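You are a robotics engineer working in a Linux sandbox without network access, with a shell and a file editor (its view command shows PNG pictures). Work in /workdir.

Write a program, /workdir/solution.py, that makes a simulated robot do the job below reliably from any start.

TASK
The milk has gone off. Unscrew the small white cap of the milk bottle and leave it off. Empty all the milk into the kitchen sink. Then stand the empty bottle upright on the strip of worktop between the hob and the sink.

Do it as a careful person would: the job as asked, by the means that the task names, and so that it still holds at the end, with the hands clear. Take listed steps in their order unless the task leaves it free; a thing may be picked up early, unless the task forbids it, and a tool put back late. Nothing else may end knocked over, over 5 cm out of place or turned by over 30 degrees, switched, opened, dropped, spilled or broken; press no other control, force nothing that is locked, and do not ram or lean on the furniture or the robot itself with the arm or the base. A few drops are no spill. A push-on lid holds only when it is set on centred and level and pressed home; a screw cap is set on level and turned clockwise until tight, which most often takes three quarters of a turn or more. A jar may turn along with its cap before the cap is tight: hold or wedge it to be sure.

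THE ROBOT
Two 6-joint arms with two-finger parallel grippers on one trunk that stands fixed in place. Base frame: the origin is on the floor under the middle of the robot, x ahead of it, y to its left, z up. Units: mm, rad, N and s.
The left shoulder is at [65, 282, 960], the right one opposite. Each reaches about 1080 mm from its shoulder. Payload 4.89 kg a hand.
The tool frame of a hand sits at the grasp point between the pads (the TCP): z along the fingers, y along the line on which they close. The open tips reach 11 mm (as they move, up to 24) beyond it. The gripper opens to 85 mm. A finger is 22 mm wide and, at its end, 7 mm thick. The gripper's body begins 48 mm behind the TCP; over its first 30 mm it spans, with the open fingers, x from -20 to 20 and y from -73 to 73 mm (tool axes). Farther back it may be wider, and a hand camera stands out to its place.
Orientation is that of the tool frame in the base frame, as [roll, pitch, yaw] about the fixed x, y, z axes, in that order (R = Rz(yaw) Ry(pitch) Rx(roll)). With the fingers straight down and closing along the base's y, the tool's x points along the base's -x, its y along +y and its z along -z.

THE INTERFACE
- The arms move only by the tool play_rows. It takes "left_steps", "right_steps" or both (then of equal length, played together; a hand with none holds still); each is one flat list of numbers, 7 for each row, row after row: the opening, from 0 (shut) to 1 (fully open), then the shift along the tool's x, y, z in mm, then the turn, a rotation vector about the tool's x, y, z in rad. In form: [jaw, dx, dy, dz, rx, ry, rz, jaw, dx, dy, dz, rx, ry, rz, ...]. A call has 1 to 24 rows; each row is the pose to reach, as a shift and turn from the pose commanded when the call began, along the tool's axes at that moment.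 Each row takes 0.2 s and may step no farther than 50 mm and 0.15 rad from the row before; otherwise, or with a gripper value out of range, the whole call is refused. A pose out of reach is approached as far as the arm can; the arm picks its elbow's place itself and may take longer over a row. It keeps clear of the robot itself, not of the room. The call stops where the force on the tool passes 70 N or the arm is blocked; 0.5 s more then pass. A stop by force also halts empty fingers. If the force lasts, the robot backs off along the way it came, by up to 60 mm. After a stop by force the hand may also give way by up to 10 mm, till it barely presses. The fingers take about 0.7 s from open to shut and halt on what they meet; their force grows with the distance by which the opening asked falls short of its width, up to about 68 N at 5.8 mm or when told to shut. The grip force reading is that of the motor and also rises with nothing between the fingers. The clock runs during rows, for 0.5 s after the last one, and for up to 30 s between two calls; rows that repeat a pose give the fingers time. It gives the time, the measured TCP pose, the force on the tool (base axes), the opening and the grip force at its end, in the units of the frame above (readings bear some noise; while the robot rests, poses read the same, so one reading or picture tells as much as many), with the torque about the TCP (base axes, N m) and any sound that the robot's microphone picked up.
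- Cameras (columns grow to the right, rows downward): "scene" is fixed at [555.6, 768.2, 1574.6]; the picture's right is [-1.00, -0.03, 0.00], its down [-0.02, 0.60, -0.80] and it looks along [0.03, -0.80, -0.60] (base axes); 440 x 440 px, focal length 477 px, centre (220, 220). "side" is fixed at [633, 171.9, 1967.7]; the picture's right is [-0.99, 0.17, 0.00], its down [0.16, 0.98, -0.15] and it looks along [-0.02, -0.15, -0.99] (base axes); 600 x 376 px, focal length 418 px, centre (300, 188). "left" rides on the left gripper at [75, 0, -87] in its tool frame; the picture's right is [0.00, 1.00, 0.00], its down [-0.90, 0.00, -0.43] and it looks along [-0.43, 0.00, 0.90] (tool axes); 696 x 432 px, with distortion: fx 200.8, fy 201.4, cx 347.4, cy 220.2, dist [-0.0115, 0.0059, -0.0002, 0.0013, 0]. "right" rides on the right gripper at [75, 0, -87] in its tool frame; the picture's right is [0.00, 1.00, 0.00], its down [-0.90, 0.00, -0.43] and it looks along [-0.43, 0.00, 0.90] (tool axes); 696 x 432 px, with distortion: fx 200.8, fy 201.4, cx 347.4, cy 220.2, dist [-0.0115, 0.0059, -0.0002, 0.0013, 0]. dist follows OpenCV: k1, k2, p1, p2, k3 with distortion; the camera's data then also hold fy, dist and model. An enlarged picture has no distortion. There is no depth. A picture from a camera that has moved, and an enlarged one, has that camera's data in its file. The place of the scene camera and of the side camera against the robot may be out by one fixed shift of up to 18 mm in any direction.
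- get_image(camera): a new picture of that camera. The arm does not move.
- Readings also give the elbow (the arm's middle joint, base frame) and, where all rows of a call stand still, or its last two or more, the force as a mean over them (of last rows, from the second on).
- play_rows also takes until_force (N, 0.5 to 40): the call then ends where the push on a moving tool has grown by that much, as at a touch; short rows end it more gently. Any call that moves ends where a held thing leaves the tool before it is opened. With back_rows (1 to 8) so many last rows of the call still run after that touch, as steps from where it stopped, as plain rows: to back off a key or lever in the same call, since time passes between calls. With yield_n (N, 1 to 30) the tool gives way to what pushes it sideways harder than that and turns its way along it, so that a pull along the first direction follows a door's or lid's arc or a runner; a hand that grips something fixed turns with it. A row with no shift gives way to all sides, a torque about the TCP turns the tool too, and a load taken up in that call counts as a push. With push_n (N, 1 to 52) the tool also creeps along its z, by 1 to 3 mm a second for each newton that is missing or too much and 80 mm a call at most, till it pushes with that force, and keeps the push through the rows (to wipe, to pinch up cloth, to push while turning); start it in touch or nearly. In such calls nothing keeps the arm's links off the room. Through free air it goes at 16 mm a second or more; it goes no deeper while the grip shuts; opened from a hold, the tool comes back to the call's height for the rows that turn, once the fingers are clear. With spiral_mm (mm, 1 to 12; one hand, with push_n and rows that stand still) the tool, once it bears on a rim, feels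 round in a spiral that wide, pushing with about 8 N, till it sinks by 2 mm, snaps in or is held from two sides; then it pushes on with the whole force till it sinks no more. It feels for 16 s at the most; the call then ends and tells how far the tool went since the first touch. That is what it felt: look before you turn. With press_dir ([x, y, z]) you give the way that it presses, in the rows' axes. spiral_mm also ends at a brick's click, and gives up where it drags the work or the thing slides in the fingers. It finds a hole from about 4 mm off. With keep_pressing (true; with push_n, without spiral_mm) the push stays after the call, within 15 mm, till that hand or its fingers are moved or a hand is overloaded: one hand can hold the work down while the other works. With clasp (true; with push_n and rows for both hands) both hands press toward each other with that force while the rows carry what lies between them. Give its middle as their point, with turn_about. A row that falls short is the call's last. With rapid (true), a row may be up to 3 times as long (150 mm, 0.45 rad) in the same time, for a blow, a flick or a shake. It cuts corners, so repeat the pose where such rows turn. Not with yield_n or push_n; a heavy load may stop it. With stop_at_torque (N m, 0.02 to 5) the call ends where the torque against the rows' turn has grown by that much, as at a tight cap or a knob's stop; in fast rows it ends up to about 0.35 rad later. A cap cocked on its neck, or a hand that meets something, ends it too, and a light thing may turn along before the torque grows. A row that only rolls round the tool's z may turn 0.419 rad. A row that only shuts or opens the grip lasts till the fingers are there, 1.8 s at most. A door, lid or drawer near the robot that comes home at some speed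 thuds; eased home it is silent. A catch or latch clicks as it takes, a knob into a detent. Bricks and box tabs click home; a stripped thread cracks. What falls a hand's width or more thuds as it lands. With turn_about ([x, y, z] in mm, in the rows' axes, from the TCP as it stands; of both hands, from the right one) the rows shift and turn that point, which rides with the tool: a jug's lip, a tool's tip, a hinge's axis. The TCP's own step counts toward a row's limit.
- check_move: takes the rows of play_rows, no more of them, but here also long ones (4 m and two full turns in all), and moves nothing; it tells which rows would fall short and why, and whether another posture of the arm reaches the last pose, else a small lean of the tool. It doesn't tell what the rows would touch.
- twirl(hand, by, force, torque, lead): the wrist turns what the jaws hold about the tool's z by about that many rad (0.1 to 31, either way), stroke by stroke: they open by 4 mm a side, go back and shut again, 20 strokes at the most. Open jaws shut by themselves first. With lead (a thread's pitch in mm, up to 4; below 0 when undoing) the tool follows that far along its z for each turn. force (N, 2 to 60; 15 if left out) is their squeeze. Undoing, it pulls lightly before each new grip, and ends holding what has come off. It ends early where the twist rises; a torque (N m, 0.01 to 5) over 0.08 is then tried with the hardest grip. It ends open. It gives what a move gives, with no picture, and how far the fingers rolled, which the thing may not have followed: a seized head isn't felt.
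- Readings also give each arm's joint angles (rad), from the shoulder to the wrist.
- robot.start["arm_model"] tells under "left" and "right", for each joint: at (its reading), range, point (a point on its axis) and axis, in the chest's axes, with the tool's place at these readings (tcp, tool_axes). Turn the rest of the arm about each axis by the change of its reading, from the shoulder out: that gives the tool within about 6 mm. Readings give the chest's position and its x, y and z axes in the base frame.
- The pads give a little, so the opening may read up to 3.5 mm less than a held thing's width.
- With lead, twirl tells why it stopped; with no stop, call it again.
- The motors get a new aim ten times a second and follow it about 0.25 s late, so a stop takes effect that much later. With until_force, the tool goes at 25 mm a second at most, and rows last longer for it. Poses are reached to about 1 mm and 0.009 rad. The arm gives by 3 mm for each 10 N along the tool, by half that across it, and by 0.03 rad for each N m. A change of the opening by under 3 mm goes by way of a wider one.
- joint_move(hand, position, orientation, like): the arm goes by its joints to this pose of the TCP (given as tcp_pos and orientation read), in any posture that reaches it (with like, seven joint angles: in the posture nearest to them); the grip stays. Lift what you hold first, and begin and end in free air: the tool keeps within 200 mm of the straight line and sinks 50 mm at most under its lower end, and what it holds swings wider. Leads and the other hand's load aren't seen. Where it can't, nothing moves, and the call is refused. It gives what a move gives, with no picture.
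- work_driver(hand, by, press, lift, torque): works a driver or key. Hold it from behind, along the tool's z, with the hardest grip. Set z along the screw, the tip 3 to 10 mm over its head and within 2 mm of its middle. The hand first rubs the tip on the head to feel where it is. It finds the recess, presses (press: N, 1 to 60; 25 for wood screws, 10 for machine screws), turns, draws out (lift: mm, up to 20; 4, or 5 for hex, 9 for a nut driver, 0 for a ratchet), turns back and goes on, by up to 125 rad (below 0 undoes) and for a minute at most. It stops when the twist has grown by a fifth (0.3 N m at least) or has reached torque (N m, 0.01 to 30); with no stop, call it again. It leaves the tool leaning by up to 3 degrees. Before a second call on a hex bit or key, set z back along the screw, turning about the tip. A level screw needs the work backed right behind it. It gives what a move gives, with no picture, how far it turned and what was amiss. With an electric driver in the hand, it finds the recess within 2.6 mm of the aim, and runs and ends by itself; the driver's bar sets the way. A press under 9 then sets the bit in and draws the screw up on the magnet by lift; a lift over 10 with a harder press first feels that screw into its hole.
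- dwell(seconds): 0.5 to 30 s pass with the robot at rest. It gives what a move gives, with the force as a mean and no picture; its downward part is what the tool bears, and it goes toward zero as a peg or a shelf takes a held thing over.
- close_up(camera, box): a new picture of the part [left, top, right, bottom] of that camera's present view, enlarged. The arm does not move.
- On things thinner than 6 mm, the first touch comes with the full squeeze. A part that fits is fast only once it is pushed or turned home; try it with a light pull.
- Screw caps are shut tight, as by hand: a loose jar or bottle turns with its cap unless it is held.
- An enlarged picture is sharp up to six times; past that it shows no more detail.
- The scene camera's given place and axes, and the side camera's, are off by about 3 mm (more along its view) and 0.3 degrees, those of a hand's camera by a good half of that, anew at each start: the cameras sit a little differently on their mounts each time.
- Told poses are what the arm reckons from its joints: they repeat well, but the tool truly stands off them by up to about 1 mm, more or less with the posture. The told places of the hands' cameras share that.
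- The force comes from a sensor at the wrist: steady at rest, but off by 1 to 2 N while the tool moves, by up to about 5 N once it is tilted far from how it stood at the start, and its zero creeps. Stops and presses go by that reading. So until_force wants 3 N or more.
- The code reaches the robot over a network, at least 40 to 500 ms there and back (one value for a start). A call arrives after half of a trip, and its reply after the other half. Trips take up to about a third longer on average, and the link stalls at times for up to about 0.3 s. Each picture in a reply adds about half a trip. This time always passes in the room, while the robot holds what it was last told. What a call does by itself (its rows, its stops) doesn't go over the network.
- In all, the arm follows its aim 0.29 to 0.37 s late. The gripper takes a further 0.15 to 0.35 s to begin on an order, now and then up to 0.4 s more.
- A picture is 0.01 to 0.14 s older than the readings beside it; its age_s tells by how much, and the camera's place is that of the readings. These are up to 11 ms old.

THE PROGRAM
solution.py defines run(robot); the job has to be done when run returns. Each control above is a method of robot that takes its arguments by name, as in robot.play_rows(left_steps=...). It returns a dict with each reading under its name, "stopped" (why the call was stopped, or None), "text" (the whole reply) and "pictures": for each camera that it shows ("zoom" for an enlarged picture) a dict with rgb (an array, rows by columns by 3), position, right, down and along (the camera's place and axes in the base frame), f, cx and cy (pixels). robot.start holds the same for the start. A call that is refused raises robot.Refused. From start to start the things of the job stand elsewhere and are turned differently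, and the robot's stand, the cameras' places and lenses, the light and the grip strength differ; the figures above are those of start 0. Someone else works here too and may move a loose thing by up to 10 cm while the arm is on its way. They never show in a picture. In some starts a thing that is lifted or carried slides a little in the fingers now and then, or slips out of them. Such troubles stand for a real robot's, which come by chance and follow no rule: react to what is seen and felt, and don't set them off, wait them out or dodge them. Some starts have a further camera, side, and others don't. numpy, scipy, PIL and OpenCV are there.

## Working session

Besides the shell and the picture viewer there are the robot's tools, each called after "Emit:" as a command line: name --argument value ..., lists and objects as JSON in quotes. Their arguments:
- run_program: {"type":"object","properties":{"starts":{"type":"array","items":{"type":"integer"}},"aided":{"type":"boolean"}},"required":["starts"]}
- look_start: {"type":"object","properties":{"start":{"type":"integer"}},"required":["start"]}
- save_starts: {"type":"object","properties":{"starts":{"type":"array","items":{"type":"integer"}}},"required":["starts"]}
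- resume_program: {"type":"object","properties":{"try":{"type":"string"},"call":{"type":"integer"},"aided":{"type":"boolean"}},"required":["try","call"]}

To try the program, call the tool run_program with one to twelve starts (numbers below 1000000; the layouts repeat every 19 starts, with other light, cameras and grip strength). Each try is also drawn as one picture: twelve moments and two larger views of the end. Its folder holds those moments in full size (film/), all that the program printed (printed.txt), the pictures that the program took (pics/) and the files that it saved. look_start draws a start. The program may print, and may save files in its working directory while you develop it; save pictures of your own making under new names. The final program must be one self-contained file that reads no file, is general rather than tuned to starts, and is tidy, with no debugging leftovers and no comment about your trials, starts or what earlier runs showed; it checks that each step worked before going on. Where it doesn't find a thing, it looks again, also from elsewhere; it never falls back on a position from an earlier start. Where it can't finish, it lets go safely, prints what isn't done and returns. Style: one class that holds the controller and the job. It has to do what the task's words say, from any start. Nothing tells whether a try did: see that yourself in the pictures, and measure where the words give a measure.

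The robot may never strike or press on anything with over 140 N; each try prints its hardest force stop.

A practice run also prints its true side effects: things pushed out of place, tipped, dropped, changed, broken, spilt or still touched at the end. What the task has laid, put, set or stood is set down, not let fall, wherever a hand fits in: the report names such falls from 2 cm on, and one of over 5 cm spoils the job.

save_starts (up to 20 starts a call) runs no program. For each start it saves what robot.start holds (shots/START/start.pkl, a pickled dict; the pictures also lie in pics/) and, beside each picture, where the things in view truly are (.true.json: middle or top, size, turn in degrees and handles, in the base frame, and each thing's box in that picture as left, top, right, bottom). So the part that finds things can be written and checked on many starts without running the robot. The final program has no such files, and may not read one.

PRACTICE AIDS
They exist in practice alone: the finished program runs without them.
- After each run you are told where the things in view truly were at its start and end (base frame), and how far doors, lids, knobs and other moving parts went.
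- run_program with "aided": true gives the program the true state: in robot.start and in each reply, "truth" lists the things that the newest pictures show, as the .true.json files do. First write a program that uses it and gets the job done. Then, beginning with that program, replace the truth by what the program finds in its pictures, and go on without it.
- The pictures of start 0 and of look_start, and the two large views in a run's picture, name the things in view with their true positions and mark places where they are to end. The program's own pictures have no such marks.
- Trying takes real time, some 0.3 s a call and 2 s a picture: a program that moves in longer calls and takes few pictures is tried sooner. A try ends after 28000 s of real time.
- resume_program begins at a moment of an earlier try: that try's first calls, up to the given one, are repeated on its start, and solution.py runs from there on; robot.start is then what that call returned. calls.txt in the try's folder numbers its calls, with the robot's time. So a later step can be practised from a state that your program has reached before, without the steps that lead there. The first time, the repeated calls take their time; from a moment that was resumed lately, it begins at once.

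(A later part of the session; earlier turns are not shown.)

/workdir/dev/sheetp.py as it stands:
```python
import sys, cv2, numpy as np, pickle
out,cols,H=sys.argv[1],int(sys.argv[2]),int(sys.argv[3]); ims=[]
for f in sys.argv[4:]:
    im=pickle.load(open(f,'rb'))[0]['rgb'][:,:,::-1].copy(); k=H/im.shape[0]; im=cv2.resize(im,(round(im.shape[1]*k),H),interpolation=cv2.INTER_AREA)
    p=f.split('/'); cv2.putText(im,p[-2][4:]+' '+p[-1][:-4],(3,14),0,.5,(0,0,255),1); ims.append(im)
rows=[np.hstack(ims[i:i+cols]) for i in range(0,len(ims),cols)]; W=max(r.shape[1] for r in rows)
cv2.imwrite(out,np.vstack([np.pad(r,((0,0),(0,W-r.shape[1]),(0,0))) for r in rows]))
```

Emit:
run_program --starts '[2,3,7,9,11,12,13,14,17,18,19,20]' --aided true

```text
start 2: the program ran to its end; ended at 177 s after 83 calls; force stops 0; side effects: none; picture: runs/009_start2/film.png
truly, at the start (base frame, mm): milk bottle middle [702.0, 255.0, 1020.0], turned -63.0 degrees; sink bowl middle [886.0, -140.0, 752.0], turned -90.0 degrees; worktop by the hob top [780.0, 250.0, 910.0], turned -90.0 degrees; milk bottle cap middle [702.0, 255.0, 1126.0], turned -63.0 degrees
truly, at the end (base frame, mm): milk bottle middle [746.0, 239.0, 1020.0], turned -63.0 degrees; sink bowl middle [886.0, -140.0, 752.0], turned -90.0 degrees; worktop by the hob top [780.0, 250.0, 910.0], turned -90.0 degrees; milk bottle cap middle [622.0, 444.0, 917.0], turned 160.0 degrees; back hob knob middle [710.0, 445.0, 920.0], turned to 240.0 degrees (shut 240.0, open 0.0); serving spoon middle [1049.0, 105.0, 1031.0], turned -90.0 degrees; front hob knob middle [710.0, 545.0, 920.0], turned to 240.0 degrees (shut 240.0, open 0.0)
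truly, parts that move: back hob knob turns from 240 (shut) to 0 (open) degrees: 240 at the start, 240 to 240 on the way, 240 at the end; fan slider slides from 0 (shut) to 36 (open) mm: 0 at the start, 0 to 0 on the way, 0 at the end; washer start button slides from 0 (shut) to 2 (open) mm: -0 at the start, -0 to -0 on the way, -0 at the end; washer power button slides from 0 (shut) to 2 (open) mm: -0 at the start, -0 to -0 on the way, -0 at the end; front hob knob turns from 240 (shut) to 0 (open) degrees: 240 at the start, 240 to 240 on the way, 240 at the end; oven door turns from 0 (shut) to 88 (open) degrees: -0 at the start, -0 to -0 on the way, -0 at the end; kitchen tap spout turns from 0 (shut) to 60 (open) degrees: 0 at the start, 0 to 0 on the way, 0 at the end; kitchen tap lever turns from 0 (shut) to 40 (open) degrees: 0 at the start, 0 to 0 on the way, 0 at the end

start 3: the program ran to its end; ended at 191 s after 85 calls; force stops 0; side effects: none; picture: runs/009_start3/film.png
truly, at the start (base frame, mm): milk bottle middle [707.0, 259.0, 1020.0], turned -19.0 degrees; sink bowl middle [887.0, -190.0, 752.0], turned -90.0 degrees; worktop by the hob top [780.0, 200.0, 910.0], turned -90.0 degrees; milk bottle cap middle [707.0, 259.0, 1126.0], turned -19.0 degrees; kitchen window handle middle [275.0, 628.0, 1280.0], turned to 90.0 degrees (shut 0.0, open 90.0)
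truly, at the end (base frame, mm): milk bottle middle [739.0, 186.0, 1020.0], turned -30.0 degrees; sink bowl middle [887.0, -190.0, 752.0], turned -90.0 degrees; worktop by the hob top [780.0, 200.0, 910.0], turned -90.0 degrees; milk bottle cap middle [618.0, 391.0, 917.0], turned -156.0 degrees; back hob knob middle [710.0, 395.0, 920.0], turned to 240.0 degrees (shut 240.0, open 0.0); serving spoon middle [1049.0, 55.0, 1031.0], turned -90.0 degrees; front hob knob middle [710.0, 495.0, 920.0], turned to 240.0 degrees (shut 240.0, open 0.0)
truly, parts that move: kitchen window handle turns from 0 (shut) to 90 (open) degrees: 90 at the start, 90 to 90 on the way, 90 at the end; back hob knob turns from 240 (shut) to 0 (open) degrees: 240 at the start, 240 to 240 on the way, 240 at the end; fan slider slides from 0 (shut) to 36 (open) mm: 0 at the start, 0 to 0 on the way, 0 at the end; front hob knob turns from 240 (shut) to 0 (open) degrees: 240 at the start, 240 to 240 on the way, 240 at the end; washer power button slides from 0 (shut) to 2 (open) mm: -0 at the start, -0 to -0 on the way, -0 at the end; oven door turns from 0 (shut) to 88 (open) degrees: -0 at the start, -0 to -0 on the way, -0 at the end; kitchen tap spout turns from 0 (shut) to 60 (open) degrees: 0 at the start, 0 to 0 on the way, 0 at the end; kitchen tap lever turns from 0 (shut) to 40 (open) degrees: 0 at the start, 0 to 0 on the way, 0 at the end

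start 7: the program ran to its end; ended at 175 s after 85 calls; force stops 0; side effects: none; picture: runs/009_start7/film.png
truly, at the start (base frame, mm): milk bottle middle [724.0, 265.0, 1020.0], turned 30.0 degrees; sink bowl middle [886.0, -190.0, 752.0], turned -90.0 degrees; worktop by the hob top [780.0, 200.0, 910.0], turned -90.0 degrees; milk bottle cap middle [724.0, 265.0, 1126.0], turned 30.0 degrees; back hob knob middle [710.0, 395.0, 920.0], turned to 240.0 degrees (shut 240.0, open 0.0); kitchen window handle middle [275.0, 628.0, 1280.0], turned to 90.0 degrees (shut 0.0, open 90.0); oven cloth middle [821.0, 592.0, 1165.0], its own corners [[740.0, 591.0, 1111.0], [886.0, 585.0, 1103.0], [895.0, 600.0, 1118.0], [756.0, 593.0, 1108.0]], 12% lying open; front hob knob middle [710.0, 495.0, 920.0], turned to 240.0 degrees (shut 240.0, open 0.0)
truly, at the end (base frame, mm): milk bottle middle [740.0, 180.0, 1020.0], turned 41.0 degrees; sink bowl middle [886.0, -190.0, 752.0], turned -90.0 degrees; worktop by the hob top [780.0, 200.0, 910.0], turned -90.0 degrees; milk bottle cap middle [624.0, 385.0, 917.0], turned -102.0 degrees; back hob knob middle [710.0, 395.0, 920.0], turned to 240.0 degrees (shut 240.0, open 0.0); serving spoon middle [1049.0, 55.0, 1031.0], turned -90.0 degrees; front hob knob middle [710.0, 495.0, 920.0], turned to 240.0 degrees (shut 240.0, open 0.0)
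truly, parts that move: back hob knob turns from 240 (shut) to 0 (open) degrees: 240 at the start, 240 to 240 on the way, 240 at the end; kitchen window handle turns from 0 (shut) to 90 (open) degrees: 90 at the start, 90 to 90 on the way, 90 at the end; front hob knob turns from 240 (shut) to 0 (open) degrees: 240 at the start, 240 to 240 on the way, 240 at the end; fan slider slides from 0 (shut) to 36 (open) mm: 0 at the start, 0 to 0 on the way, 0 at the end; washer start button slides from 0 (shut) to 2 (open) mm: -0 at the start, -0 to -0 on the way, -0 at the end; washer power button slides from 0 (shut) to 2 (open) mm: -0 at the start, -0 to -0 on the way, -0 at the end; oven door turns from 0 (shut) to 88 (open) degrees: -0 at the start, -0 to -0 on the way, -0 at the end; kitchen tap spout turns from 0 (shut) to 60 (open) degrees: 0 at the start, 0 to 0 on the way, 0 at the end

start 9: the program ran to its end; ended at 170 s after 81 calls; force stops 0; side effects: none; picture: runs/009_start9/film.png
truly, at the start (base frame, mm): milk bottle middle [711.0, 244.0, 1020.0], turned -73.0 degrees; sink bowl middle [887.0, -90.0, 752.0], turned -90.0 degrees; worktop by the hob top [780.0, 300.0, 910.0], turned -90.0 degrees; milk bottle cap middle [711.0, 244.0, 1126.0], turned -73.0 degrees
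truly, at the end (base frame, mm): milk bottle middle [738.0, 284.0, 1020.0], turned -71.0 degrees; sink bowl middle [887.0, -90.0, 752.0], turned -90.0 degrees; worktop by the hob top [780.0, 300.0, 910.0], turned -90.0 degrees; milk bottle cap middle [610.0, 497.0, 917.0], turned 150.0 degrees; back hob knob middle [710.0, 495.0, 920.0], turned to 240.0 degrees (shut 240.0, open 0.0); serving spoon middle [1049.0, 155.0, 1031.0], turned -90.0 degrees; front hob knob middle [710.0, 595.0, 920.0], turned to 240.0 degrees (shut 240.0, open 0.0)
truly, parts that move: back hob knob turns from 240 (shut) to 0 (open) degrees: 240 at the start, 240 to 240 on the way, 240 at the end; fan slider slides from 0 (shut) to 36 (open) mm: 0 at the start, 0 to 0 on the way, 0 at the end; washer start button slides from 0 (shut) to 2 (open) mm: -0 at the start, -0 to -0 on the way, -0 at the end; front hob knob turns from 240 (shut) to 0 (open) degrees: 240 at the start, 240 to 240 on the way, 240 at the end; oven door turns from 0 (shut) to 88 (open) degrees: -0 at the start, -0 to -0 on the way, -0 at the end; kitchen tap spout turns from 0 (shut) to 60 (open) degrees: 0 at the start, 0 to 0 on the way, 0 at the end; kitchen tap lever turns from 0 (shut) to 40 (open) degrees: 0 at the start, 0 to 0 on the way, 0 at the end

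start 11: the program ran to its end; ended at 169 s after 88 calls; force stops 0; side effects: none; picture: runs/009_start11/film.png
truly, at the start (base frame, mm): milk bottle middle [733.0, 265.0, 1020.0], turned 50.0 degrees; sink bowl middle [886.0, -190.0, 752.0], turned -90.0 degrees; worktop by the hob top [780.0, 200.0, 910.0], turned -90.0 degrees
truly, at the end (base frame, mm): milk bottle middle [739.0, 189.0, 1020.0], turned 43.0 degrees; sink bowl middle [886.0, -190.0, 752.0], turned -90.0 degrees; worktop by the hob top [780.0, 200.0, 910.0], turned -90.0 degrees; milk bottle cap middle [620.0, 391.0, 917.0], turned -81.0 degrees; back hob knob middle [710.0, 395.0, 920.0], turned to 240.0 degrees (shut 240.0, open 0.0); serving spoon middle [1049.0, 55.0, 1031.0], turned -90.0 degrees; program dial middle [594.0, 417.0, 762.0], turned to 0.0 degrees (shut 0.0, open 315.0); front hob knob middle [710.0, 495.0, 920.0], turned to 240.0 degrees (shut 240.0, open 0.0)
truly, parts that move: back hob knob turns from 240 (shut) to 0 (open) degrees: 240 at the start, 240 to 240 on the way, 240 at the end; fan slider slides from 0 (shut) to 36 (open) mm: 0 at the start, 0 to 0 on the way, 0 at the end; program dial turns from 0 (shut) to 315 (open) degrees: 0 at the start, 0 to 0 on the way, 0 at the end; front hob knob turns from 240 (shut) to 0 (open) degrees: 240 at the start, 240 to 240 on the way, 240 at the end; washer power button slides from 0 (shut) to 2 (open) mm: -0 at the start, -0 to -0 on the way, -0 at the end; oven door turns from 0 (shut) to 88 (open) degrees: -0 at the start, -0 to -0 on the way, -0 at the end; kitchen tap spout turns from 0 (shut) to 60 (open) degrees: 0 at the start, 0 to 0 on the way, 0 at the end; kitchen tap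 lever turns from 0 (shut) to 40 (open) degrees: 0 at the start, 0 to 0 on the way, 0 at the end

start 12: the program ran to its end; ended at 199 s after 91 calls; force stops 0; side effects: none; picture: runs/009_start12/film.png
truly, at the start (base frame, mm): milk bottle middle [701.0, 228.0, 1020.0], turned 33.0 degrees; sink bowl middle [886.0, -190.0, 752.0], turned -90.0 degrees; worktop by the hob top [780.0, 200.0, 910.0], turned -90.0 degrees; milk bottle cap middle [701.0, 228.0, 1126.0], turned 33.0 degrees; kitchen window handle middle [275.0, 628.0, 1280.0], turned to 90.0 degrees (shut 0.0, open 90.0)
truly, at the end (base frame, mm): milk bottle middle [742.0, 187.0, 1020.0], turned 33.0 degrees; sink bowl middle [886.0, -190.0, 752.0], turned -90.0 degrees; worktop by the hob top [780.0, 200.0, 910.0], turned -90.0 degrees; milk bottle cap middle [620.0, 390.0, 917.0], turned -106.0 degrees; back hob knob middle [710.0, 395.0, 920.0], turned to 240.0 degrees (shut 240.0, open 0.0); fan slider middle [930.0, 252.0, 1488.0], slid to 0.0 (shut 0.0, open 36.0); serving spoon middle [1049.0, 55.0, 1031.0], turned -90.0 degrees; front hob knob middle [710.0, 495.0, 920.0], turned to 240.0 degrees (shut 240.0, open 0.0)
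truly, parts that move: kitchen window handle turns from 0 (shut) to 90 (open) degrees: 90 at the start, 90 to 90 on the way, 90 at the end; fan slider slides from 0 (shut) to 36 (open) mm: 0 at the start, 0 to 0 on the way, 0 at the end; back hob knob turns from 240 (shut) to 0 (open) degrees: 240 at the start, 240 to 240 on the way, 240 at the end; washer start button slides from 0 (shut) to 2 (open) mm: -0 at the start, -0 to -0 on the way, -0 at the end; washer power button slides from 0 (shut) to 2 (open) mm: -0 at the start, -0 to -0 on the way, -0 at the end; front hob knob turns from 240 (shut) to 0 (open) degrees: 240 at the start, 240 to 240 on the way, 240 at the end; oven door turns from 0 (shut) to 88 (open) degrees: -0 at the start, -0 to -0 on the way, -0 at the end; kitchen tap spout turns from 0 (shut) to 60 (open) degrees: 0 at the start, 0 to 0 on the way, 0 at the end

start 13: the program ran to its end; ended at 230 s after 109 calls; force stops 0; side effects: none; picture: runs/009_start13/film.png
truly, at the start (base frame, mm): milk bottle middle [730.0, 216.0, 1020.0], turned 51.0 degrees; sink bowl middle [886.0, -190.0, 752.0], turned -90.0 degrees; worktop by the hob top [780.0, 200.0, 910.0], turned -90.0 degrees; milk bottle cap middle [730.0, 216.0, 1126.0], turned 51.0 degrees; kitchen window handle middle [275.0, 628.0, 1280.0], turned to 90.0 degrees (shut 0.0, open 90.0); back hob knob middle [710.0, 395.0, 920.0], turned to 240.0 degrees (shut 240.0, open 0.0)
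truly, at the end (base frame, mm): milk bottle middle [746.0, 193.0, 1020.0], turned 38.0 degrees; sink bowl middle [886.0, -190.0, 752.0], turned -90.0 degrees; worktop by the hob top [780.0, 200.0, 910.0], turned -90.0 degrees; milk bottle cap middle [621.0, 393.0, 917.0], turned -88.0 degrees; back hob knob middle [710.0, 395.0, 920.0], turned to 240.0 degrees (shut 240.0, open 0.0); program dial middle [594.0, 417.0, 762.0], turned to 0.0 degrees (shut 0.0, open 315.0); serving spoon middle [1049.0, 55.0, 1031.0], turned -90.0 degrees; front hob knob middle [710.0, 495.0, 920.0], turned to 240.0 degrees (shut 240.0, open 0.0)
truly, parts that move: kitchen window handle turns from 0 (shut) to 90 (open) degrees: 90 at the start, 90 to 90 on the way, 90 at the end; back hob knob turns from 240 (shut) to 0 (open) degrees: 240 at the start, 240 to 240 on the way, 240 at the end; fan slider slides from 0 (shut) to 36 (open) mm: 0 at the start, 0 to 0 on the way, 0 at the end; program dial turns from 0 (shut) to 315 (open) degrees: 0 at the start, 0 to 0 on the way, 0 at the end; washer start button slides from 0 (shut) to 2 (open) mm: -0 at the start, -0 to -0 on the way, -0 at the end; washer power button slides from 0 (shut) to 2 (open) mm: -0 at the start, -0 to -0 on the way, -0 at the end; front hob knob turns from 240 (shut) to 0 (open) degrees: 240 at the start, 240 to 240 on the way, 240 at the end; oven door turns from 0 (shut) to 88 (open) degrees: -0 at the start, -0 to -0 on the way, -0 at the end

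start 14: the program ran to its end; ended at 183 s after 83 calls; force stops 0; side effects: none; picture: runs/009_start14/film.png
truly, at the start (base frame, mm): milk bottle middle [729.0, 253.0, 1020.0], turned 139.0 degrees; sink bowl middle [886.0, -140.0, 752.0], turned -90.0 degrees; worktop by the hob top [780.0, 250.0, 910.0], turned -90.0 degrees; milk bottle cap middle [729.0, 253.0, 1126.0], turned 139.0 degrees
truly, at the end (base frame, mm): milk bottle middle [744.0, 240.0, 1020.0], turned 139.0 degrees; sink bowl middle [886.0, -140.0, 752.0], turned -90.0 degrees; worktop by the hob top [780.0, 250.0, 910.0], turned -90.0 degrees; milk bottle cap middle [621.0, 441.0, 917.0], turned 2.0 degrees; back hob knob middle [710.0, 445.0, 920.0], turned to 240.0 degrees (shut 240.0, open 0.0); serving spoon middle [1049.0, 105.0, 1031.0], turned -90.0 degrees; program dial middle [594.0, 467.0, 762.0], turned to 0.0 degrees (shut 0.0, open 315.0); front hob knob middle [710.0, 545.0, 920.0], turned to 240.0 degrees (shut 240.0, open 0.0)
truly, parts that move: back hob knob turns from 240 (shut) to 0 (open) degrees: 240 at the start, 240 to 240 on the way, 240 at the end; fan slider slides from 0 (shut) to 36 (open) mm: 0 at the start, 0 to 0 on the way, 0 at the end; program dial turns from 0 (shut) to 315 (open) degrees: 0 at the start, 0 to 0 on the way, 0 at the end; washer start button slides from 0 (shut) to 2 (open) mm: -0 at the start, -0 to -0 on the way, -0 at the end; washer power button slides from 0 (shut) to 2 (open) mm: -0 at the start, -0 to -0 on the way, -0 at the end; front hob knob turns from 240 (shut) to 0 (open) degrees: 240 at the start, 240 to 240 on the way, 240 at the end; oven door turns from 0 (shut) to 88 (open) degrees: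 -0 at the start, -0 to -0 on the way, -0 at the end; kitchen tap spout turns from 0 (shut) to 60 (open) degrees: 0 at the start, 0 to 0 on the way, 0 at the end

start 17: the program ran to its end; ended at 179 s after 92 calls; force stops 0; side effects: none; picture: runs/009_start17/film.png
truly, at the start (base frame, mm): milk bottle middle [677.0, 212.0, 1020.0], turned -103.0 degrees; sink bowl middle [837.0, -140.0, 752.0], turned -90.0 degrees; worktop by the hob top [730.0, 250.0, 910.0], turned -90.0 degrees; milk bottle cap middle [677.0, 212.0, 1126.0], turned -103.0 degrees; back hob knob middle [660.0, 445.0, 920.0], turned to 240.0 degrees (shut 240.0, open 0.0); front hob knob middle [660.0, 545.0, 920.0], turned to 240.0 degrees (shut 240.0, open 0.0)
truly, at the end (base frame, mm): milk bottle middle [688.0, 238.0, 1020.0], turned -98.0 degrees; sink bowl middle [837.0, -140.0, 752.0], turned -90.0 degrees; worktop by the hob top [730.0, 250.0, 910.0], turned -90.0 degrees; milk bottle cap middle [568.0, 439.0, 917.0], turned 121.0 degrees; back hob knob middle [660.0, 445.0, 920.0], turned to 240.0 degrees (shut 240.0, open 0.0); serving spoon middle [999.0, 105.0, 1031.0], turned -90.0 degrees; program dial middle [544.0, 467.0, 762.0], turned to 0.0 degrees (shut 0.0, open 315.0)
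truly, parts that move: back hob knob turns from 240 (shut) to 0 (open) degrees: 240 at the start, 240 to 240 on the way, 240 at the end; front hob knob turns from 240 (shut) to 0 (open) degrees: 240 at the start, 240 to 240 on the way, 240 at the end; fan slider slides from 0 (shut) to 36 (open) mm: 0 at the start, 0 to 0 on the way, 0 at the end; washer start button slides from 0 (shut) to 2 (open) mm: -0 at the start, -0 to -0 on the way, -0 at the end; program dial turns from 0 (shut) to 315 (open) degrees: 0 at the start, 0 to 0 on the way, 0 at the end; oven door turns from 0 (shut) to 88 (open) degrees: -0 at the start, -0 to -0 on the way, -0 at the end; kitchen tap spout turns from 0 (shut) to 60 (open) degrees: 0 at the start, 0 to 0 on the way, 0 at the end; kitchen tap lever turns from 0 (shut) to 40 (open) degrees: 0 at the start, 0 to 0 on the way, 0 at the end

start 18: the program ran to its end; ended at 277 s after 138 calls; force stops 0; side effects: none; picture: runs/009_start18/film.png
truly, at the start (base frame, mm): milk bottle middle [732.0, 229.0, 1020.0], turned -81.0 degrees; sink bowl middle [886.0, -190.0, 752.0], turned -90.0 degrees; worktop by the hob top [780.0, 200.0, 910.0], turned -90.0 degrees; milk bottle cap middle [732.0, 229.0, 1126.0], turned -81.0 degrees
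truly, at the end (base frame, mm): milk bottle middle [730.0, 177.0, 1020.0], turned -69.0 degrees; sink bowl middle [886.0, -190.0, 752.0], turned -90.0 degrees; worktop by the hob top [780.0, 200.0, 910.0], turned -90.0 degrees; milk bottle cap middle [617.0, 385.0, 917.0], turned 148.0 degrees; back hob knob middle [710.0, 395.0, 920.0], turned to 240.0 degrees (shut 240.0, open 0.0); serving spoon middle [1049.0, 55.0, 1031.0], turned -90.0 degrees; front hob knob middle [710.0, 495.0, 920.0], turned to 240.0 degrees (shut 240.0, open 0.0)
truly, parts that move: back hob knob turns from 240 (shut) to 0 (open) degrees: 240 at the start, 240 to 240 on the way, 240 at the end; fan slider slides from 0 (shut) to 36 (open) mm: 0 at the start, 0 to 0 on the way, 0 at the end; front hob knob turns from 240 (shut) to 0 (open) degrees: 240 at the start, 240 to 240 on the way, 240 at the end; washer power button slides from 0 (shut) to 2 (open) mm: -0 at the start, -0 to -0 on the way, -0 at the end; washer start button slides from 0 (shut) to 2 (open) mm: -0 at the start, -0 to -0 on the way, -0 at the end; oven door turns from 0 (shut) to 88 (open) degrees: -0 at the start, -0 to -0 on the way, -0 at the end; kitchen tap spout turns from 0 (shut) to 60 (open) degrees: 0 at the start, 0 to 0 on the way, 0 at the end; kitchen tap lever turns from 0 (shut) to 40 (open) degrees: 0 at the start, 0 to 0 on the way, 0 at the end

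start 19: the program ran to its end; ended at 173 s after 84 calls; force stops 0; side effects: none; picture: runs/009_start19/film.png
truly, at the start (base frame, mm): milk bottle middle [677.0, 290.0, 1020.0], turned -26.0 degrees; sink bowl middle [836.0, -140.0, 752.0], turned -90.0 degrees; worktop by the hob top [730.0, 250.0, 910.0], turned -90.0 degrees; milk bottle cap middle [677.0, 290.0, 1126.0], turned -26.0 degrees; back hob knob middle [660.0, 445.0, 920.0], turned to 240.0 degrees (shut 240.0, open 0.0)
truly, at the end (base frame, mm): milk bottle middle [699.0, 242.0, 1020.0], turned -27.0 degrees; sink bowl middle [836.0, -140.0, 752.0], turned -90.0 degrees; worktop by the hob top [730.0, 250.0, 910.0], turned -90.0 degrees; milk bottle cap middle [574.0, 438.0, 917.0], turned -162.0 degrees; back hob knob middle [660.0, 445.0, 920.0], turned to 240.0 degrees (shut 240.0, open 0.0); serving spoon middle [999.0, 105.0, 1031.0], turned -90.0 degrees; program dial middle [544.0, 467.0, 762.0], turned to 0.0 degrees (shut 0.0, open 315.0); front hob knob middle [660.0, 545.0, 920.0], turned to 240.0 degrees (shut 240.0, open 0.0)
truly, parts that move: back hob knob turns from 240 (shut) to 0 (open) degrees: 240 at the start, 240 to 240 on the way, 240 at the end; fan slider slides from 0 (shut) to 36 (open) mm: 0 at the start, 0 to 0 on the way, 0 at the end; program dial turns from 0 (shut) to 315 (open) degrees: 0 at the start, 0 to 0 on the way, 0 at the end; washer start button slides from 0 (shut) to 2 (open) mm: -0 at the start, -0 to -0 on the way, -0 at the end; washer power button slides from 0 (shut) to 2 (open) mm: -0 at the start, -0 to -0 on the way, -0 at the end; front hob knob turns from 240 (shut) to 0 (open) degrees: 240 at the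 start, 240 to 240 on the way, 240 at the end; oven door turns from 0 (shut) to 88 (open) degrees: -0 at the start, -0 to -0 on the way, -0 at the end; kitchen tap spout turns from 0 (shut) to 60 (open) degrees: 0 at the start, 0 to 0 on the way, 0 at the end

start 20: the program ran to its end; ended at 207 s after 109 calls; force stops 0; side effects: none; picture: runs/009_start20/film.png
truly, at the start (base frame, mm): milk bottle middle [730.0, 266.0, 1020.0], turned 59.0 degrees; sink bowl middle [886.0, -140.0, 752.0], turned -90.0 degrees; worktop by the hob top [780.0, 250.0, 910.0], turned -90.0 degrees; milk bottle cap middle [730.0, 266.0, 1126.0], turned 59.0 degrees
truly, at the end (base frame, mm): milk bottle middle [746.0, 242.0, 1020.0], turned 41.0 degrees; sink bowl middle [886.0, -140.0, 752.0], turned -90.0 degrees; worktop by the hob top [780.0, 250.0, 910.0], turned -90.0 degrees; milk bottle cap middle [621.0, 444.0, 917.0], turned -80.0 degrees; back hob knob middle [710.0, 445.0, 920.0], turned to 240.0 degrees (shut 240.0, open 0.0); serving spoon middle [1049.0, 105.0, 1031.0], turned -90.0 degrees; program dial middle [594.0, 467.0, 762.0], turned to 0.0 degrees (shut 0.0, open 315.0); front hob knob middle [710.0, 545.0, 920.0], turned to 240.0 degrees (shut 240.0, open 0.0)
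truly, parts that move: back hob knob turns from 240 (shut) to 0 (open) degrees: 240 at the start, 240 to 240 on the way, 240 at the end; fan slider slides from 0 (shut) to 36 (open) mm: 0 at the start, 0 to 0 on the way, 0 at the end; program dial turns from 0 (shut) to 315 (open) degrees: 0 at the start, 0 to 0 on the way, 0 at the end; washer start button slides from 0 (shut) to 2 (open) mm: -0 at the start, -0 to -0 on the way, -0 at the end; washer power button slides from 0 (shut) to 2 (open) mm: -0 at the start, -0 to -0 on the way, -0 at the end; front hob knob turns from 240 (shut) to 0 (open) degrees: 240 at the start, 240 to 240 on the way, 240 at the end; oven door turns from 0 (shut) to 88 (open) degrees: -0 at the start, -0 to -0 on the way, -0 at the end; kitchen tap spout turns from 0 (shut) to 60 (open) degrees: 0 at the start, 0 to 0 on the way, 0 at the end
```

```bash
cd /workdir; cat > dev/summ.py <<'EOF'
import sys,re,glob
for d in sorted(glob.glob(f'/workdir/runs/{sys.argv[1]}_start*'),key=lambda d:int(d.split('start')[-1])):
    L=[l for l in open(d+'/printed.txt').read().split('\n') if l.strip()]
    holds=[eval(re.search(r'\[.*\]',l).group())+[float(l.split()[-1])] for l in L if 'fit fit_hold' in l]
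    print(d.split('/')[-1],'kit',[l.split()[-1] for l in L if 'kitchen ' in l and 'fit' not in l],'h',' '.join('%d'%h[0] for h in holds),'minsc',min([h[-1] for h in holds] or [0]),'maxlean',max([abs(h[3]) for h in holds] or [0]))
    for l in L:
        if l.startswith(('Trouble','Not done','Done')) or 'left the tool' in l or 'sound' in l or 'leaves' in l: print('     ',l[:200])
EOF
python dev/summ.py 009; grep -h '!!' runs/009_start*/printed.txt | sed 's/[-0-9.]\+/N/g' | sort | uniq -c
```

```text
009_start2 kit ['1.3', '1.63'] h 97 97 98 97 97 97 98 97 97 96 96 97 98 98 98 97 97 97 97 minsc 0.59 maxlean 0.02
      Done.
009_start3 kit ['1.55', '1.72'] h 98 98 98 99 98 100 98 98 98 98 97 97 98 98 98 99 98 98 98 99 minsc 0.55 maxlean 0.03
      Done.
009_start7 kit ['1.63', '1.78'] h 99 98 99 100 99 100 99 99 99 100 100 95 96 96 96 96 96 96 96 96 minsc 0.47 maxlean 0.06
      Done.
009_start9 kit ['1.3', '1.71'] h 98 99 99 98 98 98 99 99 98 98 98 106 100 100 100 100 100 98 minsc 0.55 maxlean 0.04
      Done.
009_start11 kit ['1.41', '1.54'] h 99 112 113 112 112 112 113 112 111 112 111 111 111 111 111 112 112 112 112 112 112 minsc 0.61 maxlean 0.04
      Done.
009_start12 kit ['1.86', '1.76'] h 98 100 99 97 99 98 98 98 98 115 97 97 105 101 101 100 99 98 98 minsc 0.46 maxlean 0.1
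      Done.
009_start13 kit ['1.86', '1.77'] h 98 98 98 100 100 105 107 100 98 97 97 97 99 109 108 108 98 98 97 97 97 minsc 0.32 maxlean 0.21
      Trouble: the bottle could not be gripped anew
      Done.
009_start14 kit ['1.34', '1.66'] h 98 98 98 96 97 97 96 97 96 98 97 97 104 105 101 99 98 97 98 minsc 0.56 maxlean 0.04
      Done.
009_start17 kit ['1.61', '1.78'] h 97 124 100 101 101 100 100 102 102 101 101 101 99 103 101 101 101 100 101 100 minsc 0.51 maxlean 0.09
      Done.
009_start18 kit ['1.76', '1.79'] h 102 103 116 117 117 117 118 120 125 117 118 119 122 119 122 118 118 107 118 119 minsc 0.27 maxlean 0.1
      Trouble: the bottle could not be gripped
      Done.
009_start19 kit ['1.48', '1.79'] h 97 97 96 97 98 99 98 97 97 96 96 98 97 98 98 97 98 98 98 minsc 0.55 maxlean 0.03
      Done.
009_start20 kit ['1.37', '1.77'] h 97 97 97 98 97 97 98 99 97 95 95 96 96 98 99 102 100 98 98 98 98 minsc 0.35 maxlean 0.18
      Trouble: the bottle could not be gripped anew
      Done.
     12    !! ['fingers rolled: N', 'strokes: N', 'stopped: it has come off its thread and is still held']
     12    !! ['stopped in row N (left hand): the force on the tool changed by as much as was asked; the commanded pose now l']
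     11    !! ['stopped in row N (right hand): the force on the tool changed by as much as was asked; the commanded pose now ']
      4    !! ['stopped in row N (right hand): the force on the tool changed by as much as was asked; the commanded pose now l']
```

```bash
cd /workdir && grep -v '^\s*$' runs/009_start18/printed.txt | cut -c1-150 | sed -n 10,125p | grep -v '^[0-9]* look'
```

```text
      fit fit_kitchen [906.25, 441.25, 916.25, 0.0] 0.34
      fit fit_kitchen [888.0, -188.75, 916.25, 0.0] 0.4
      kitchen 1.79
7 move<right_to_lookout<find_bottle r 12.1 [443.0, -79.6, 1166.5] [0.2, 1.7, -0.5] 85.2 0.2 ('tle', [732, 229, 1020], 0)
      fit fit_standing [729.39, 224.36, 916.25] 0.73
      fit fit_standing [739.39, 234.36, 911.25] 0.74
9 move<approach_bottle<take_bottle r 16.0 [567.4, 81.8, 1011.9] [-0.5, 1.0, -0.7] 85.2 0.0 ('tle', [732, 229, 1020], 0)
      fit fit_standing [759.39, 258.36, 916.25] 0.68
      fit fit_standing [765.39, 263.36, 918.25] 0.63
11 move<approach_bottle<take_bottle r 18.5 [645.4, 157.4, 1018.1] [-0.5, 0.7, -0.4] 85.2 0.0 ('tle', [732, 229, 1020], 0)
      fit fit_standing [749.39, 247.36, 916.25] 0.67
      fit fit_standing [747.39, 245.36, 915.25] 0.58
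13 move<back_off<take_bottle r 21.1 [567.6, 86.8, 1017.8] [0.5, 1.9, -0.6] 85.2 0.1 ('tle', [732, 229, 1020], 0)
14 move<right_to_lookout<find_bottle r 23.7 [442.6, -78.5, 1166.0] [0.5, 1.8, 0.2] 85.2 0.0 ('tle', [732, 229, 1020], 0)
      fit fit_standing [729.39, 224.36, 916.25] 0.73
      fit fit_standing [739.39, 234.36, 911.25] 0.73
16 move<approach_bottle<take_bottle r 27.6 [567.2, 81.4, 1011.8] [-0.1, 1.2, -0.3] 85.2 0.0 ('tle', [732, 229, 1020], 0)
      fit fit_standing [755.39, 254.36, 916.25] 0.68
      fit fit_standing [764.39, 261.36, 918.25] 0.63
18 move<approach_bottle<take_bottle r 30.1 [644.5, 155.3, 1017.7] [-0.3, 1.9, -0.2] 85.2 0.2 ('tle', [732, 229, 1020], 0)
      fit fit_standing [752.39, 249.36, 916.25] 0.66
      fit fit_standing [749.39, 247.36, 916.25] 0.57
20 move<back_off<take_bottle r 32.7 [569.7, 87.7, 1018.0] [0.1, 1.5, -0.1] 85.2 0.1 ('tle', [732, 229, 1020], 0)
21 move<right_to_lookout<find_bottle r 35.3 [443.3, -79.8, 1165.7] [0.3, 1.5, -0.6] 85.2 0.1 ('tle', [732, 229, 1020], 0)
      fit fit_standing [729.39, 224.36, 916.25] 0.74
      fit fit_standing [736.39, 231.36, 912.25] 0.74
23 move<approach_bottle<take_bottle r 39.1 [564.2, 78.9, 1013.2] [-0.5, 1.2, -0.2] 85.2 0.0 ('tle', [732, 229, 1020], 0)
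      fit fit_standing [756.39, 255.36, 916.25] 0.67
      fit fit_standing [762.39, 260.36, 917.25] 0.62
25 move<approach_bottle<take_bottle r 41.6 [642.5, 154.1, 1017.2] [0.1, 1.4, -0.2] 85.2 0.0 ('tle', [732, 229, 1020], 0)
      fit fit_standing [744.39, 238.36, 916.25] 0.67
      fit fit_standing [734.39, 230.36, 911.25] 0.66
27 move<back_off<take_bottle r 44.5 [552.7, 73.7, 1016.6] [0.4, 1.6, 0.1] 85.2 0.0 ('tle', [732, 229, 1020], 0)
28 move<right_to_lookout<find_bottle r 46.8 [441.5, -80.3, 1164.7] [-0.1, 1.6, -0.1] 85.2 0.1 ('tle', [732, 229, 1020], 0)
      fit fit_standing [727.39, 222.36, 916.25] 0.73
      fit fit_standing [737.39, 232.36, 912.25] 0.74
30 move<approach_bottle<take_bottle r 50.7 [566.4, 80.0, 1012.8] [0.1, 0.5, -0.1] 85.2 0.0 ('tle', [732, 229, 1020], 0)
      fit fit_standing [759.39, 258.36, 916.25] 0.68
      fit fit_standing [766.39, 264.36, 918.25] 0.63
32 move<approach_bottle<take_bottle r 53.2 [646.4, 157.7, 1018.0] [-0.1, 1.3, -0.8] 85.2 0.0 ('tle', [732, 229, 1020], 0)
      fit fit_standing [744.39, 238.36, 916.25] 0.67
      fit fit_standing [734.39, 230.36, 911.25] 0.67
34 move<back_off<take_bottle r 56.1 [552.6, 74.0, 1017.8] [0.1, 1.8, 0.0] 85.2 0.2 ('tle', [732, 229, 1020], 0)
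35 move<right_to_lookout<find_bottle r 58.6 [441.8, -79.1, 1165.7] [0.1, 1.4, -0.7] 85.2 0.0 ('tle', [732, 229, 1020], 0)
      fit fit_standing [727.39, 222.36, 916.25] 0.73
      fit fit_standing [737.39, 232.36, 912.25] 0.74
37 move<approach_bottle<take_bottle r 62.5 [565.4, 78.9, 1012.4] [0.0, 1.3, 0.0] 85.2 0.1 ('tle', [732, 229, 1020], 0)
      fit fit_standing [743.39, 238.36, 916.25] 0.68
      fit fit_standing [734.39, 229.36, 912.25] 0.65
39 move<approach_bottle<take_bottle r 64.6 [615.0, 123.5, 1012.7] [0.1, 0.7, -0.9] 85.2 0.0 ('tle', [732, 229, 1020], 0)
      fit fit_standing [754.39, 253.36, 916.25] 0.69
      fit fit_standing [755.39, 253.36, 917.25] 0.61
41 move<back_off<take_bottle r 66.7 [578.8, 90.3, 1012.8] [-0.2, 1.7, -0.3] 85.2 0.1 ('tle', [732, 229, 1020], 0)
42 move<right_to_lookout<find_bottle r 69.2 [442.9, -78.4, 1166.5] [0.3, 2.1, -0.4] 85.2 0.1 ('tle', [732, 229, 1020], 0)
      fit fit_standing [729.39, 224.36, 916.25] 0.73
      fit fit_standing [739.39, 234.36, 911.25] 0.73
44 move<approach_bottle<take_bottle r 73.1 [567.9, 81.0, 1012.0] [0.0, 1.0, -0.4] 85.2 0.0 ('tle', [732, 229, 1020], 0)
      fit fit_standing [757.39, 256.36, 916.25] 0.68
      fit fit_standing [761.39, 259.36, 917.25] 0.63
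46 move<approach_bottle<take_bottle r 75.6 [641.2, 152.8, 1016.6] [0.0, 1.3, -0.5] 85.2 0.1 ('tle', [732, 229, 1020], 0)
      fit fit_standing [753.39, 251.36, 916.25] 0.67
      fit fit_standing [750.39, 248.36, 916.25] 0.57
48 move<approach_bottle<take_bottle r 77.5 [672.2, 178.2, 1016.3] [-0.4, 0.8, -0.1] 85.2 0.1 ('tle', [732, 229, 1020], 0)
      fit fit_standing [742.39, 236.36, 916.25] 0.67
      fit fit_standing [733.39, 229.36, 911.25] 0.69
Trouble: the bottle could not be gripped
50 move<withdraw_left<recover l 79.1 [597.2, 185.8, 1276.1] [0.8, 0.1, 1.0] 85.2 0.1 ('tle', [732, 229, 1020], 0) ('cap', [732, 229, 1126], 0)
51 move<left_to_lookout<withdraw_left l 80.3 [591.7, 186.5, 1281.1] [1.4, 0.0, 0.9] 85.2 0.0 ('tle', [732, 229, 1020], 0) ('cap', [732, 229, 1126], 0)
52 move<back_off<take_bottle r 83.0 [552.7, 72.0, 1015.3] [0.1, 1.6, -0.1] 85.2 0.1 ('tle', [732, 229, 1020], 0)
53 move<right_to_lookout<find_bottle r 85.4 [442.1, -79.2, 1166.5] [-0.4, 1.6, -0.9] 85.2 0.1 ('tle', [732, 229, 1020], 0)
      fit fit_standing [729.39, 224.36, 916.25] 0.73
      fit fit_standing [737.39, 232.36, 912.25] 0.73
55 move<approach_bottle<take_bottle r 89.3 [565.2, 79.1, 1011.6] [-0.7, 0.7, 0.0] 85.2 0.1 ('tle', [732, 229, 1020], 0)
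      fit fit_standing [759.39, 258.36, 916.25] 0.68
      fit fit_standing [765.39, 263.36, 918.25] 0.63
57 move<approach_bottle<take_bottle r 91.8 [645.7, 156.6, 1017.7] [-0.3, 1.3, -1.0] 85.2 0.0 ('tle', [732, 229, 1020], 0)
      fit fit_standing [745.39, 239.36, 916.25] 0.66
      fit fit_standing [735.39, 230.36, 911.25] 0.66
59 move<back_off<take_bottle r 94.6 [552.6, 74.5, 1018.0] [0.4, 1.3, -0.6] 85.2 0.0 ('tle', [732, 229, 1020], 0)
60 move<right_to_lookout<find_bottle r 97.1 [442.2, -79.2, 1165.7] [0.1, 1.6, -0.4] 85.2 0.1 ('tle', [732, 229, 1020], 0)
      fit fit_standing [727.39, 222.36, 916.25] 0.72
      fit fit_standing [736.39, 231.36, 912.25] 0.73
62 move<approach_bottle<take_bottle r 101.0 [564.1, 77.7, 1011.1] [-0.3, 1.3, -0.1] 85.2 0.1 ('tle', [732, 229, 1020], 0)
      fit fit_standing [758.39, 257.36, 916.25] 0.68
      fit fit_standing [760.39, 258.36, 917.25] 0.63
64 move<approach_bottle<take_bottle r 103.5 [640.4, 152.3, 1017.0] [-0.3, 1.3, -0.4] 85.2 0.2 ('tle', [732, 229, 1020], 0)
      fit fit_standing [752.39, 250.36, 916.25] 0.67
      fit fit_standing [750.39, 247.36, 916.25] 0.58
66 move<approach_bottle<take_bottle r 105.3 [672.5, 177.0, 1016.4] [-0.3, 1.2, -0.3] 85.2 0.1 ('tle', [732, 229, 1020], 0)
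      fit fit_standing [748.39, 247.36, 916.25] 0.66
```

```bash
cd /workdir && grep -v '^\s*$' runs/009_start13/printed.txt | cut -c1-150 | grep -B22 -A1 Trouble; grep -v '^\s*$' runs/009_start20/printed.txt | cut -c1-150 | grep -B22 -A1 Trouble
```

```text
      fit fit_hold [99.35, 1.0, 1.0, -0.02] 0.57
62 move<tilt_to<raise_bottle r 150.3 [781.8, 34.4, 1039.2] [-2.1, -1.7, -7.0] 60.8 65.6 ('tle', [787, 30, 1048], 38)
63 look<fit_hold<check_hold r 150.3 [781.8, 34.4, 1039.2] [-2.1, -1.7, -7.0] 60.8 65.6 ('tle', [787, 30, 1048], 38)
      fit fit_hold [109.35, 0.5, 6.0, -0.2] 0.49
64 move<tilt_to<raise_bottle r 153.9 [739.0, 60.4, 1053.9] [-2.1, -2.0, -6.8] 60.8 65.5 ('tle', [742, 58, 1064], 19)
65 look<fit_hold<check_hold r 153.9 [739.0, 60.4, 1053.9] [-2.1, -2.0, -6.8] 60.8 65.5 ('tle', [743, 58, 1064], 19)
      fit fit_hold [108.35, 0.0, 6.0, -0.2] 0.52
66 move<tilt_to<raise_bottle r 157.5 [715.0, 105.2, 1053.8] [-2.4, -2.0, -7.0] 60.8 65.7 ('tle', [717, 106, 1064], 0)
67 look<fit_hold<check_hold r 157.5 [715.0, 105.2, 1053.8] [-2.4, -2.0, -7.0] 60.8 65.7 ('tle', [716, 106, 1064], 0)
      fit fit_hold [108.35, 0.0, 6.0, -0.18] 0.52
68 load<empty_bottle r 160.9 [714.6, 105.2, 1053.9] [-2.3, -1.9, -6.5] 60.8 65.4 ('tle', [716, 106, 1064], 0)
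69 move<set_down<regrip r 162.9 [731.1, 114.5, 1050.7] [-2.9, -1.8, -6.1] 60.8 65.7 ('tle', [735, 116, 1061], 10)
70 load<set_down<regrip r 164.2 [731.2, 114.3, 1050.6] [-2.4, -2.1, -6.0] 60.8 65.3 ('tle', [735, 116, 1061], 11)
71 move<set_down<regrip r 169.9 [732.8, 114.8, 1014.8] [-2.2, -2.0, -6.5] 60.8 65.1 ('tle', [736, 117, 1025], 11)
72 move<set_down<regrip r 171.7 [731.6, 114.4, 1013.0] [-1.9, -2.1, -3.7] 60.8 64.9 ('tle', [735, 116, 1023], 10)
   !! ['stopped in row 5 (right hand): the force on the tool changed by as much as was asked; the commanded pose now l']
73 load<set_down<regrip r 173.0 [731.6, 114.4, 1013.0] [-1.7, -2.2, -4.2] 60.8 65.7 ('tle', [735, 116, 1023], 10)
74 set_jaws<release<regrip r 174.8 [732.6, 114.6, 1013.1] [-2.4, -2.5, -4.3] 67.6 0.1 ('tle', [719, 108, 1020], 0)
75 set_jaws<release<regrip r 176.5 [732.5, 114.5, 1013.1] [-2.4, -2.2, -4.7] 85.2 0.1 ('tle', [719, 108, 1020], 0)
76 move<regrip<lift r 178.2 [736.5, 117.3, 1011.4] [-2.2, -1.9, -4.5] 85.2 0.0 ('tle', [721, 109, 1020], 0)
77 look<fit_hold<grip_bottle r 178.2 [736.5, 117.3, 1011.4] [-2.2, -1.9, -4.5] 85.2 0.0 ('tle', [721, 109, 1020], 0)
      fit fit_hold [98.15, -8.0, 6.0, 0.0] 0.32
Trouble: the bottle could not be gripped anew
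78 move<withdraw_left<recover l 179.8 [592.7, 190.6, 1276.8] [1.0, 0.6, 0.0] 85.2 0.1 ('tle', [721, 109, 1020], 0) ('cap', [621, 393, 917], 0)
      fit fit_hold [96.55, 0.0, 1.0, 0.0] 0.61
62 move<tilt_to<raise_bottle r 137.3 [783.5, 91.6, 1036.0] [-0.8, 1.5, -2.0] 61.1 62.4 ('tle', [788, 85, 1046], 38)
63 look<fit_hold<check_hold r 137.3 [783.5, 91.6, 1036.0] [-0.8, 1.5, -2.0] 61.1 62.4 ('tle', [788, 85, 1046], 38)
      fit fit_hold [98.55, 0.0, 3.0, -0.06] 0.52
64 move<tilt_to<raise_bottle r 140.2 [755.5, 126.2, 1044.3] [-0.9, 1.5, -1.9] 61.1 62.2 ('tle', [758, 122, 1056], 19)
65 look<fit_hold<check_hold r 140.2 [755.5, 126.2, 1044.3] [-0.9, 1.5, -1.9] 61.1 62.2 ('tle', [758, 122, 1056], 19)
      fit fit_hold [99.55, -0.5, 7.0, -0.16] 0.5
66 move<tilt_to<raise_bottle r 143.4 [719.3, 162.5, 1044.5] [-0.7, 1.8, -1.4] 61.1 62.1 ('tle', [720, 162, 1057], 0)
67 look<fit_hold<check_hold r 143.4 [719.3, 162.5, 1044.5] [-0.7, 1.8, -1.4] 61.1 62.1 ('tle', [720, 162, 1057], 0)
      fit fit_hold [102.55, 0.0, 6.0, -0.18] 0.53
68 load<empty_bottle r 146.4 [719.5, 162.4, 1044.5] [-1.1, 1.9, -1.8] 61.1 62.5 ('tle', [720, 162, 1057], 0)
69 move<set_down<regrip r 148.1 [735.4, 171.5, 1044.9] [-1.4, 1.9, -1.9] 61.1 62.4 ('tle', [738, 172, 1057], 10)
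70 load<set_down<regrip r 149.2 [735.2, 171.5, 1045.0] [-1.1, 1.2, -1.4] 61.1 62.2 ('tle', [738, 172, 1057], 10)
71 move<set_down<regrip r 154.8 [736.3, 170.7, 1011.1] [-1.0, 1.5, 0.9] 61.1 62.5 ('tle', [739, 171, 1023], 10)
72 move<set_down<regrip r 156.1 [735.8, 170.5, 1011.2] [-1.0, 1.9, 0.9] 61.1 62.8 ('tle', [738, 171, 1023], 10)
   !! ['stopped in row 3 (right hand): the force on the tool changed by as much as was asked; the commanded pose now l']
73 load<set_down<regrip r 157.2 [735.8, 170.5, 1011.2] [-1.3, 2.0, 0.8] 61.1 62.3 ('tle', [738, 171, 1023], 10)
74 set_jaws<release<regrip r 158.7 [735.8, 170.4, 1011.3] [-1.3, 1.5, 0.4] 68.5 0.0 ('tle', [722, 163, 1020], 1)
75 set_jaws<release<regrip r 160.3 [735.7, 170.4, 1011.3] [-1.7, 1.3, 0.9] 85.2 0.0 ('tle', [722, 163, 1020], 1)
76 move<regrip<lift r 161.8 [740.8, 173.8, 1010.9] [-1.2, 1.3, 0.3] 85.2 0.0 ('tle', [725, 165, 1020], 0)
77 look<fit_hold<grip_bottle r 161.8 [740.8, 173.8, 1010.9] [-1.2, 1.3, 0.3] 85.2 0.0 ('tle', [725, 165, 1020], 0)
      fit fit_hold [100.65, -1.0, -17.0, 0.0] 0.35
Trouble: the bottle could not be gripped anew
78 move<withdraw_left<recover l 163.0 [594.3, 243.2, 1276.6] [-0.3, 0.7, 0.4] 84.9 0.0 ('tle', [725, 165, 1020], 0) ('cap', [621, 444, 917], 0)
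```

```bash
cd /workdir && python dev/sheetp.py /tmp/s.png 2 432 runs/009_start13/p0{37,63,67,77}.pkl runs/009_start20/p0{67,77}.pkl; ls runs/009_start13
```

```text
calls.txt
film
film.png
p002.pkl
p005.pkl
p006.pkl
p008.pkl
p010.pkl
p012.pkl
p014.pkl
p016.pkl
p018.pkl
p036.pkl
p039.pkl
p041.pkl
p043.pkl
p045.pkl
p047.pkl
p049.pkl
p051.pkl
p053.pkl
p055.pkl
p059.pkl
p061.pkl
p063.pkl
p065.pkl
p067.pkl
p077.pkl
p082.pkl
p084.pkl
p086.pkl
p088.pkl
p090.pkl
p092.pkl
p096.pkl
p099.pkl
p101.pkl
p108.pkl
pics
printed.txt
solution.pyTraceback (most recent call last):
  File "/workdir/dev/sheetp.py", line 4, in <module>
    im=pickle.load(open(f,'rb'))[0]['rgb'][:,:,::-1].copy(); k=H/im.shape[0]; im=cv2.resize(im,(round(im.shape[1]*k),H),interpolation=cv2.INTER_AREA)
                   ~~~~^^^^^^^^
FileNotFoundError: [Errno 2] No such file or directory: 'runs/009_start13/p037.pkl'
```

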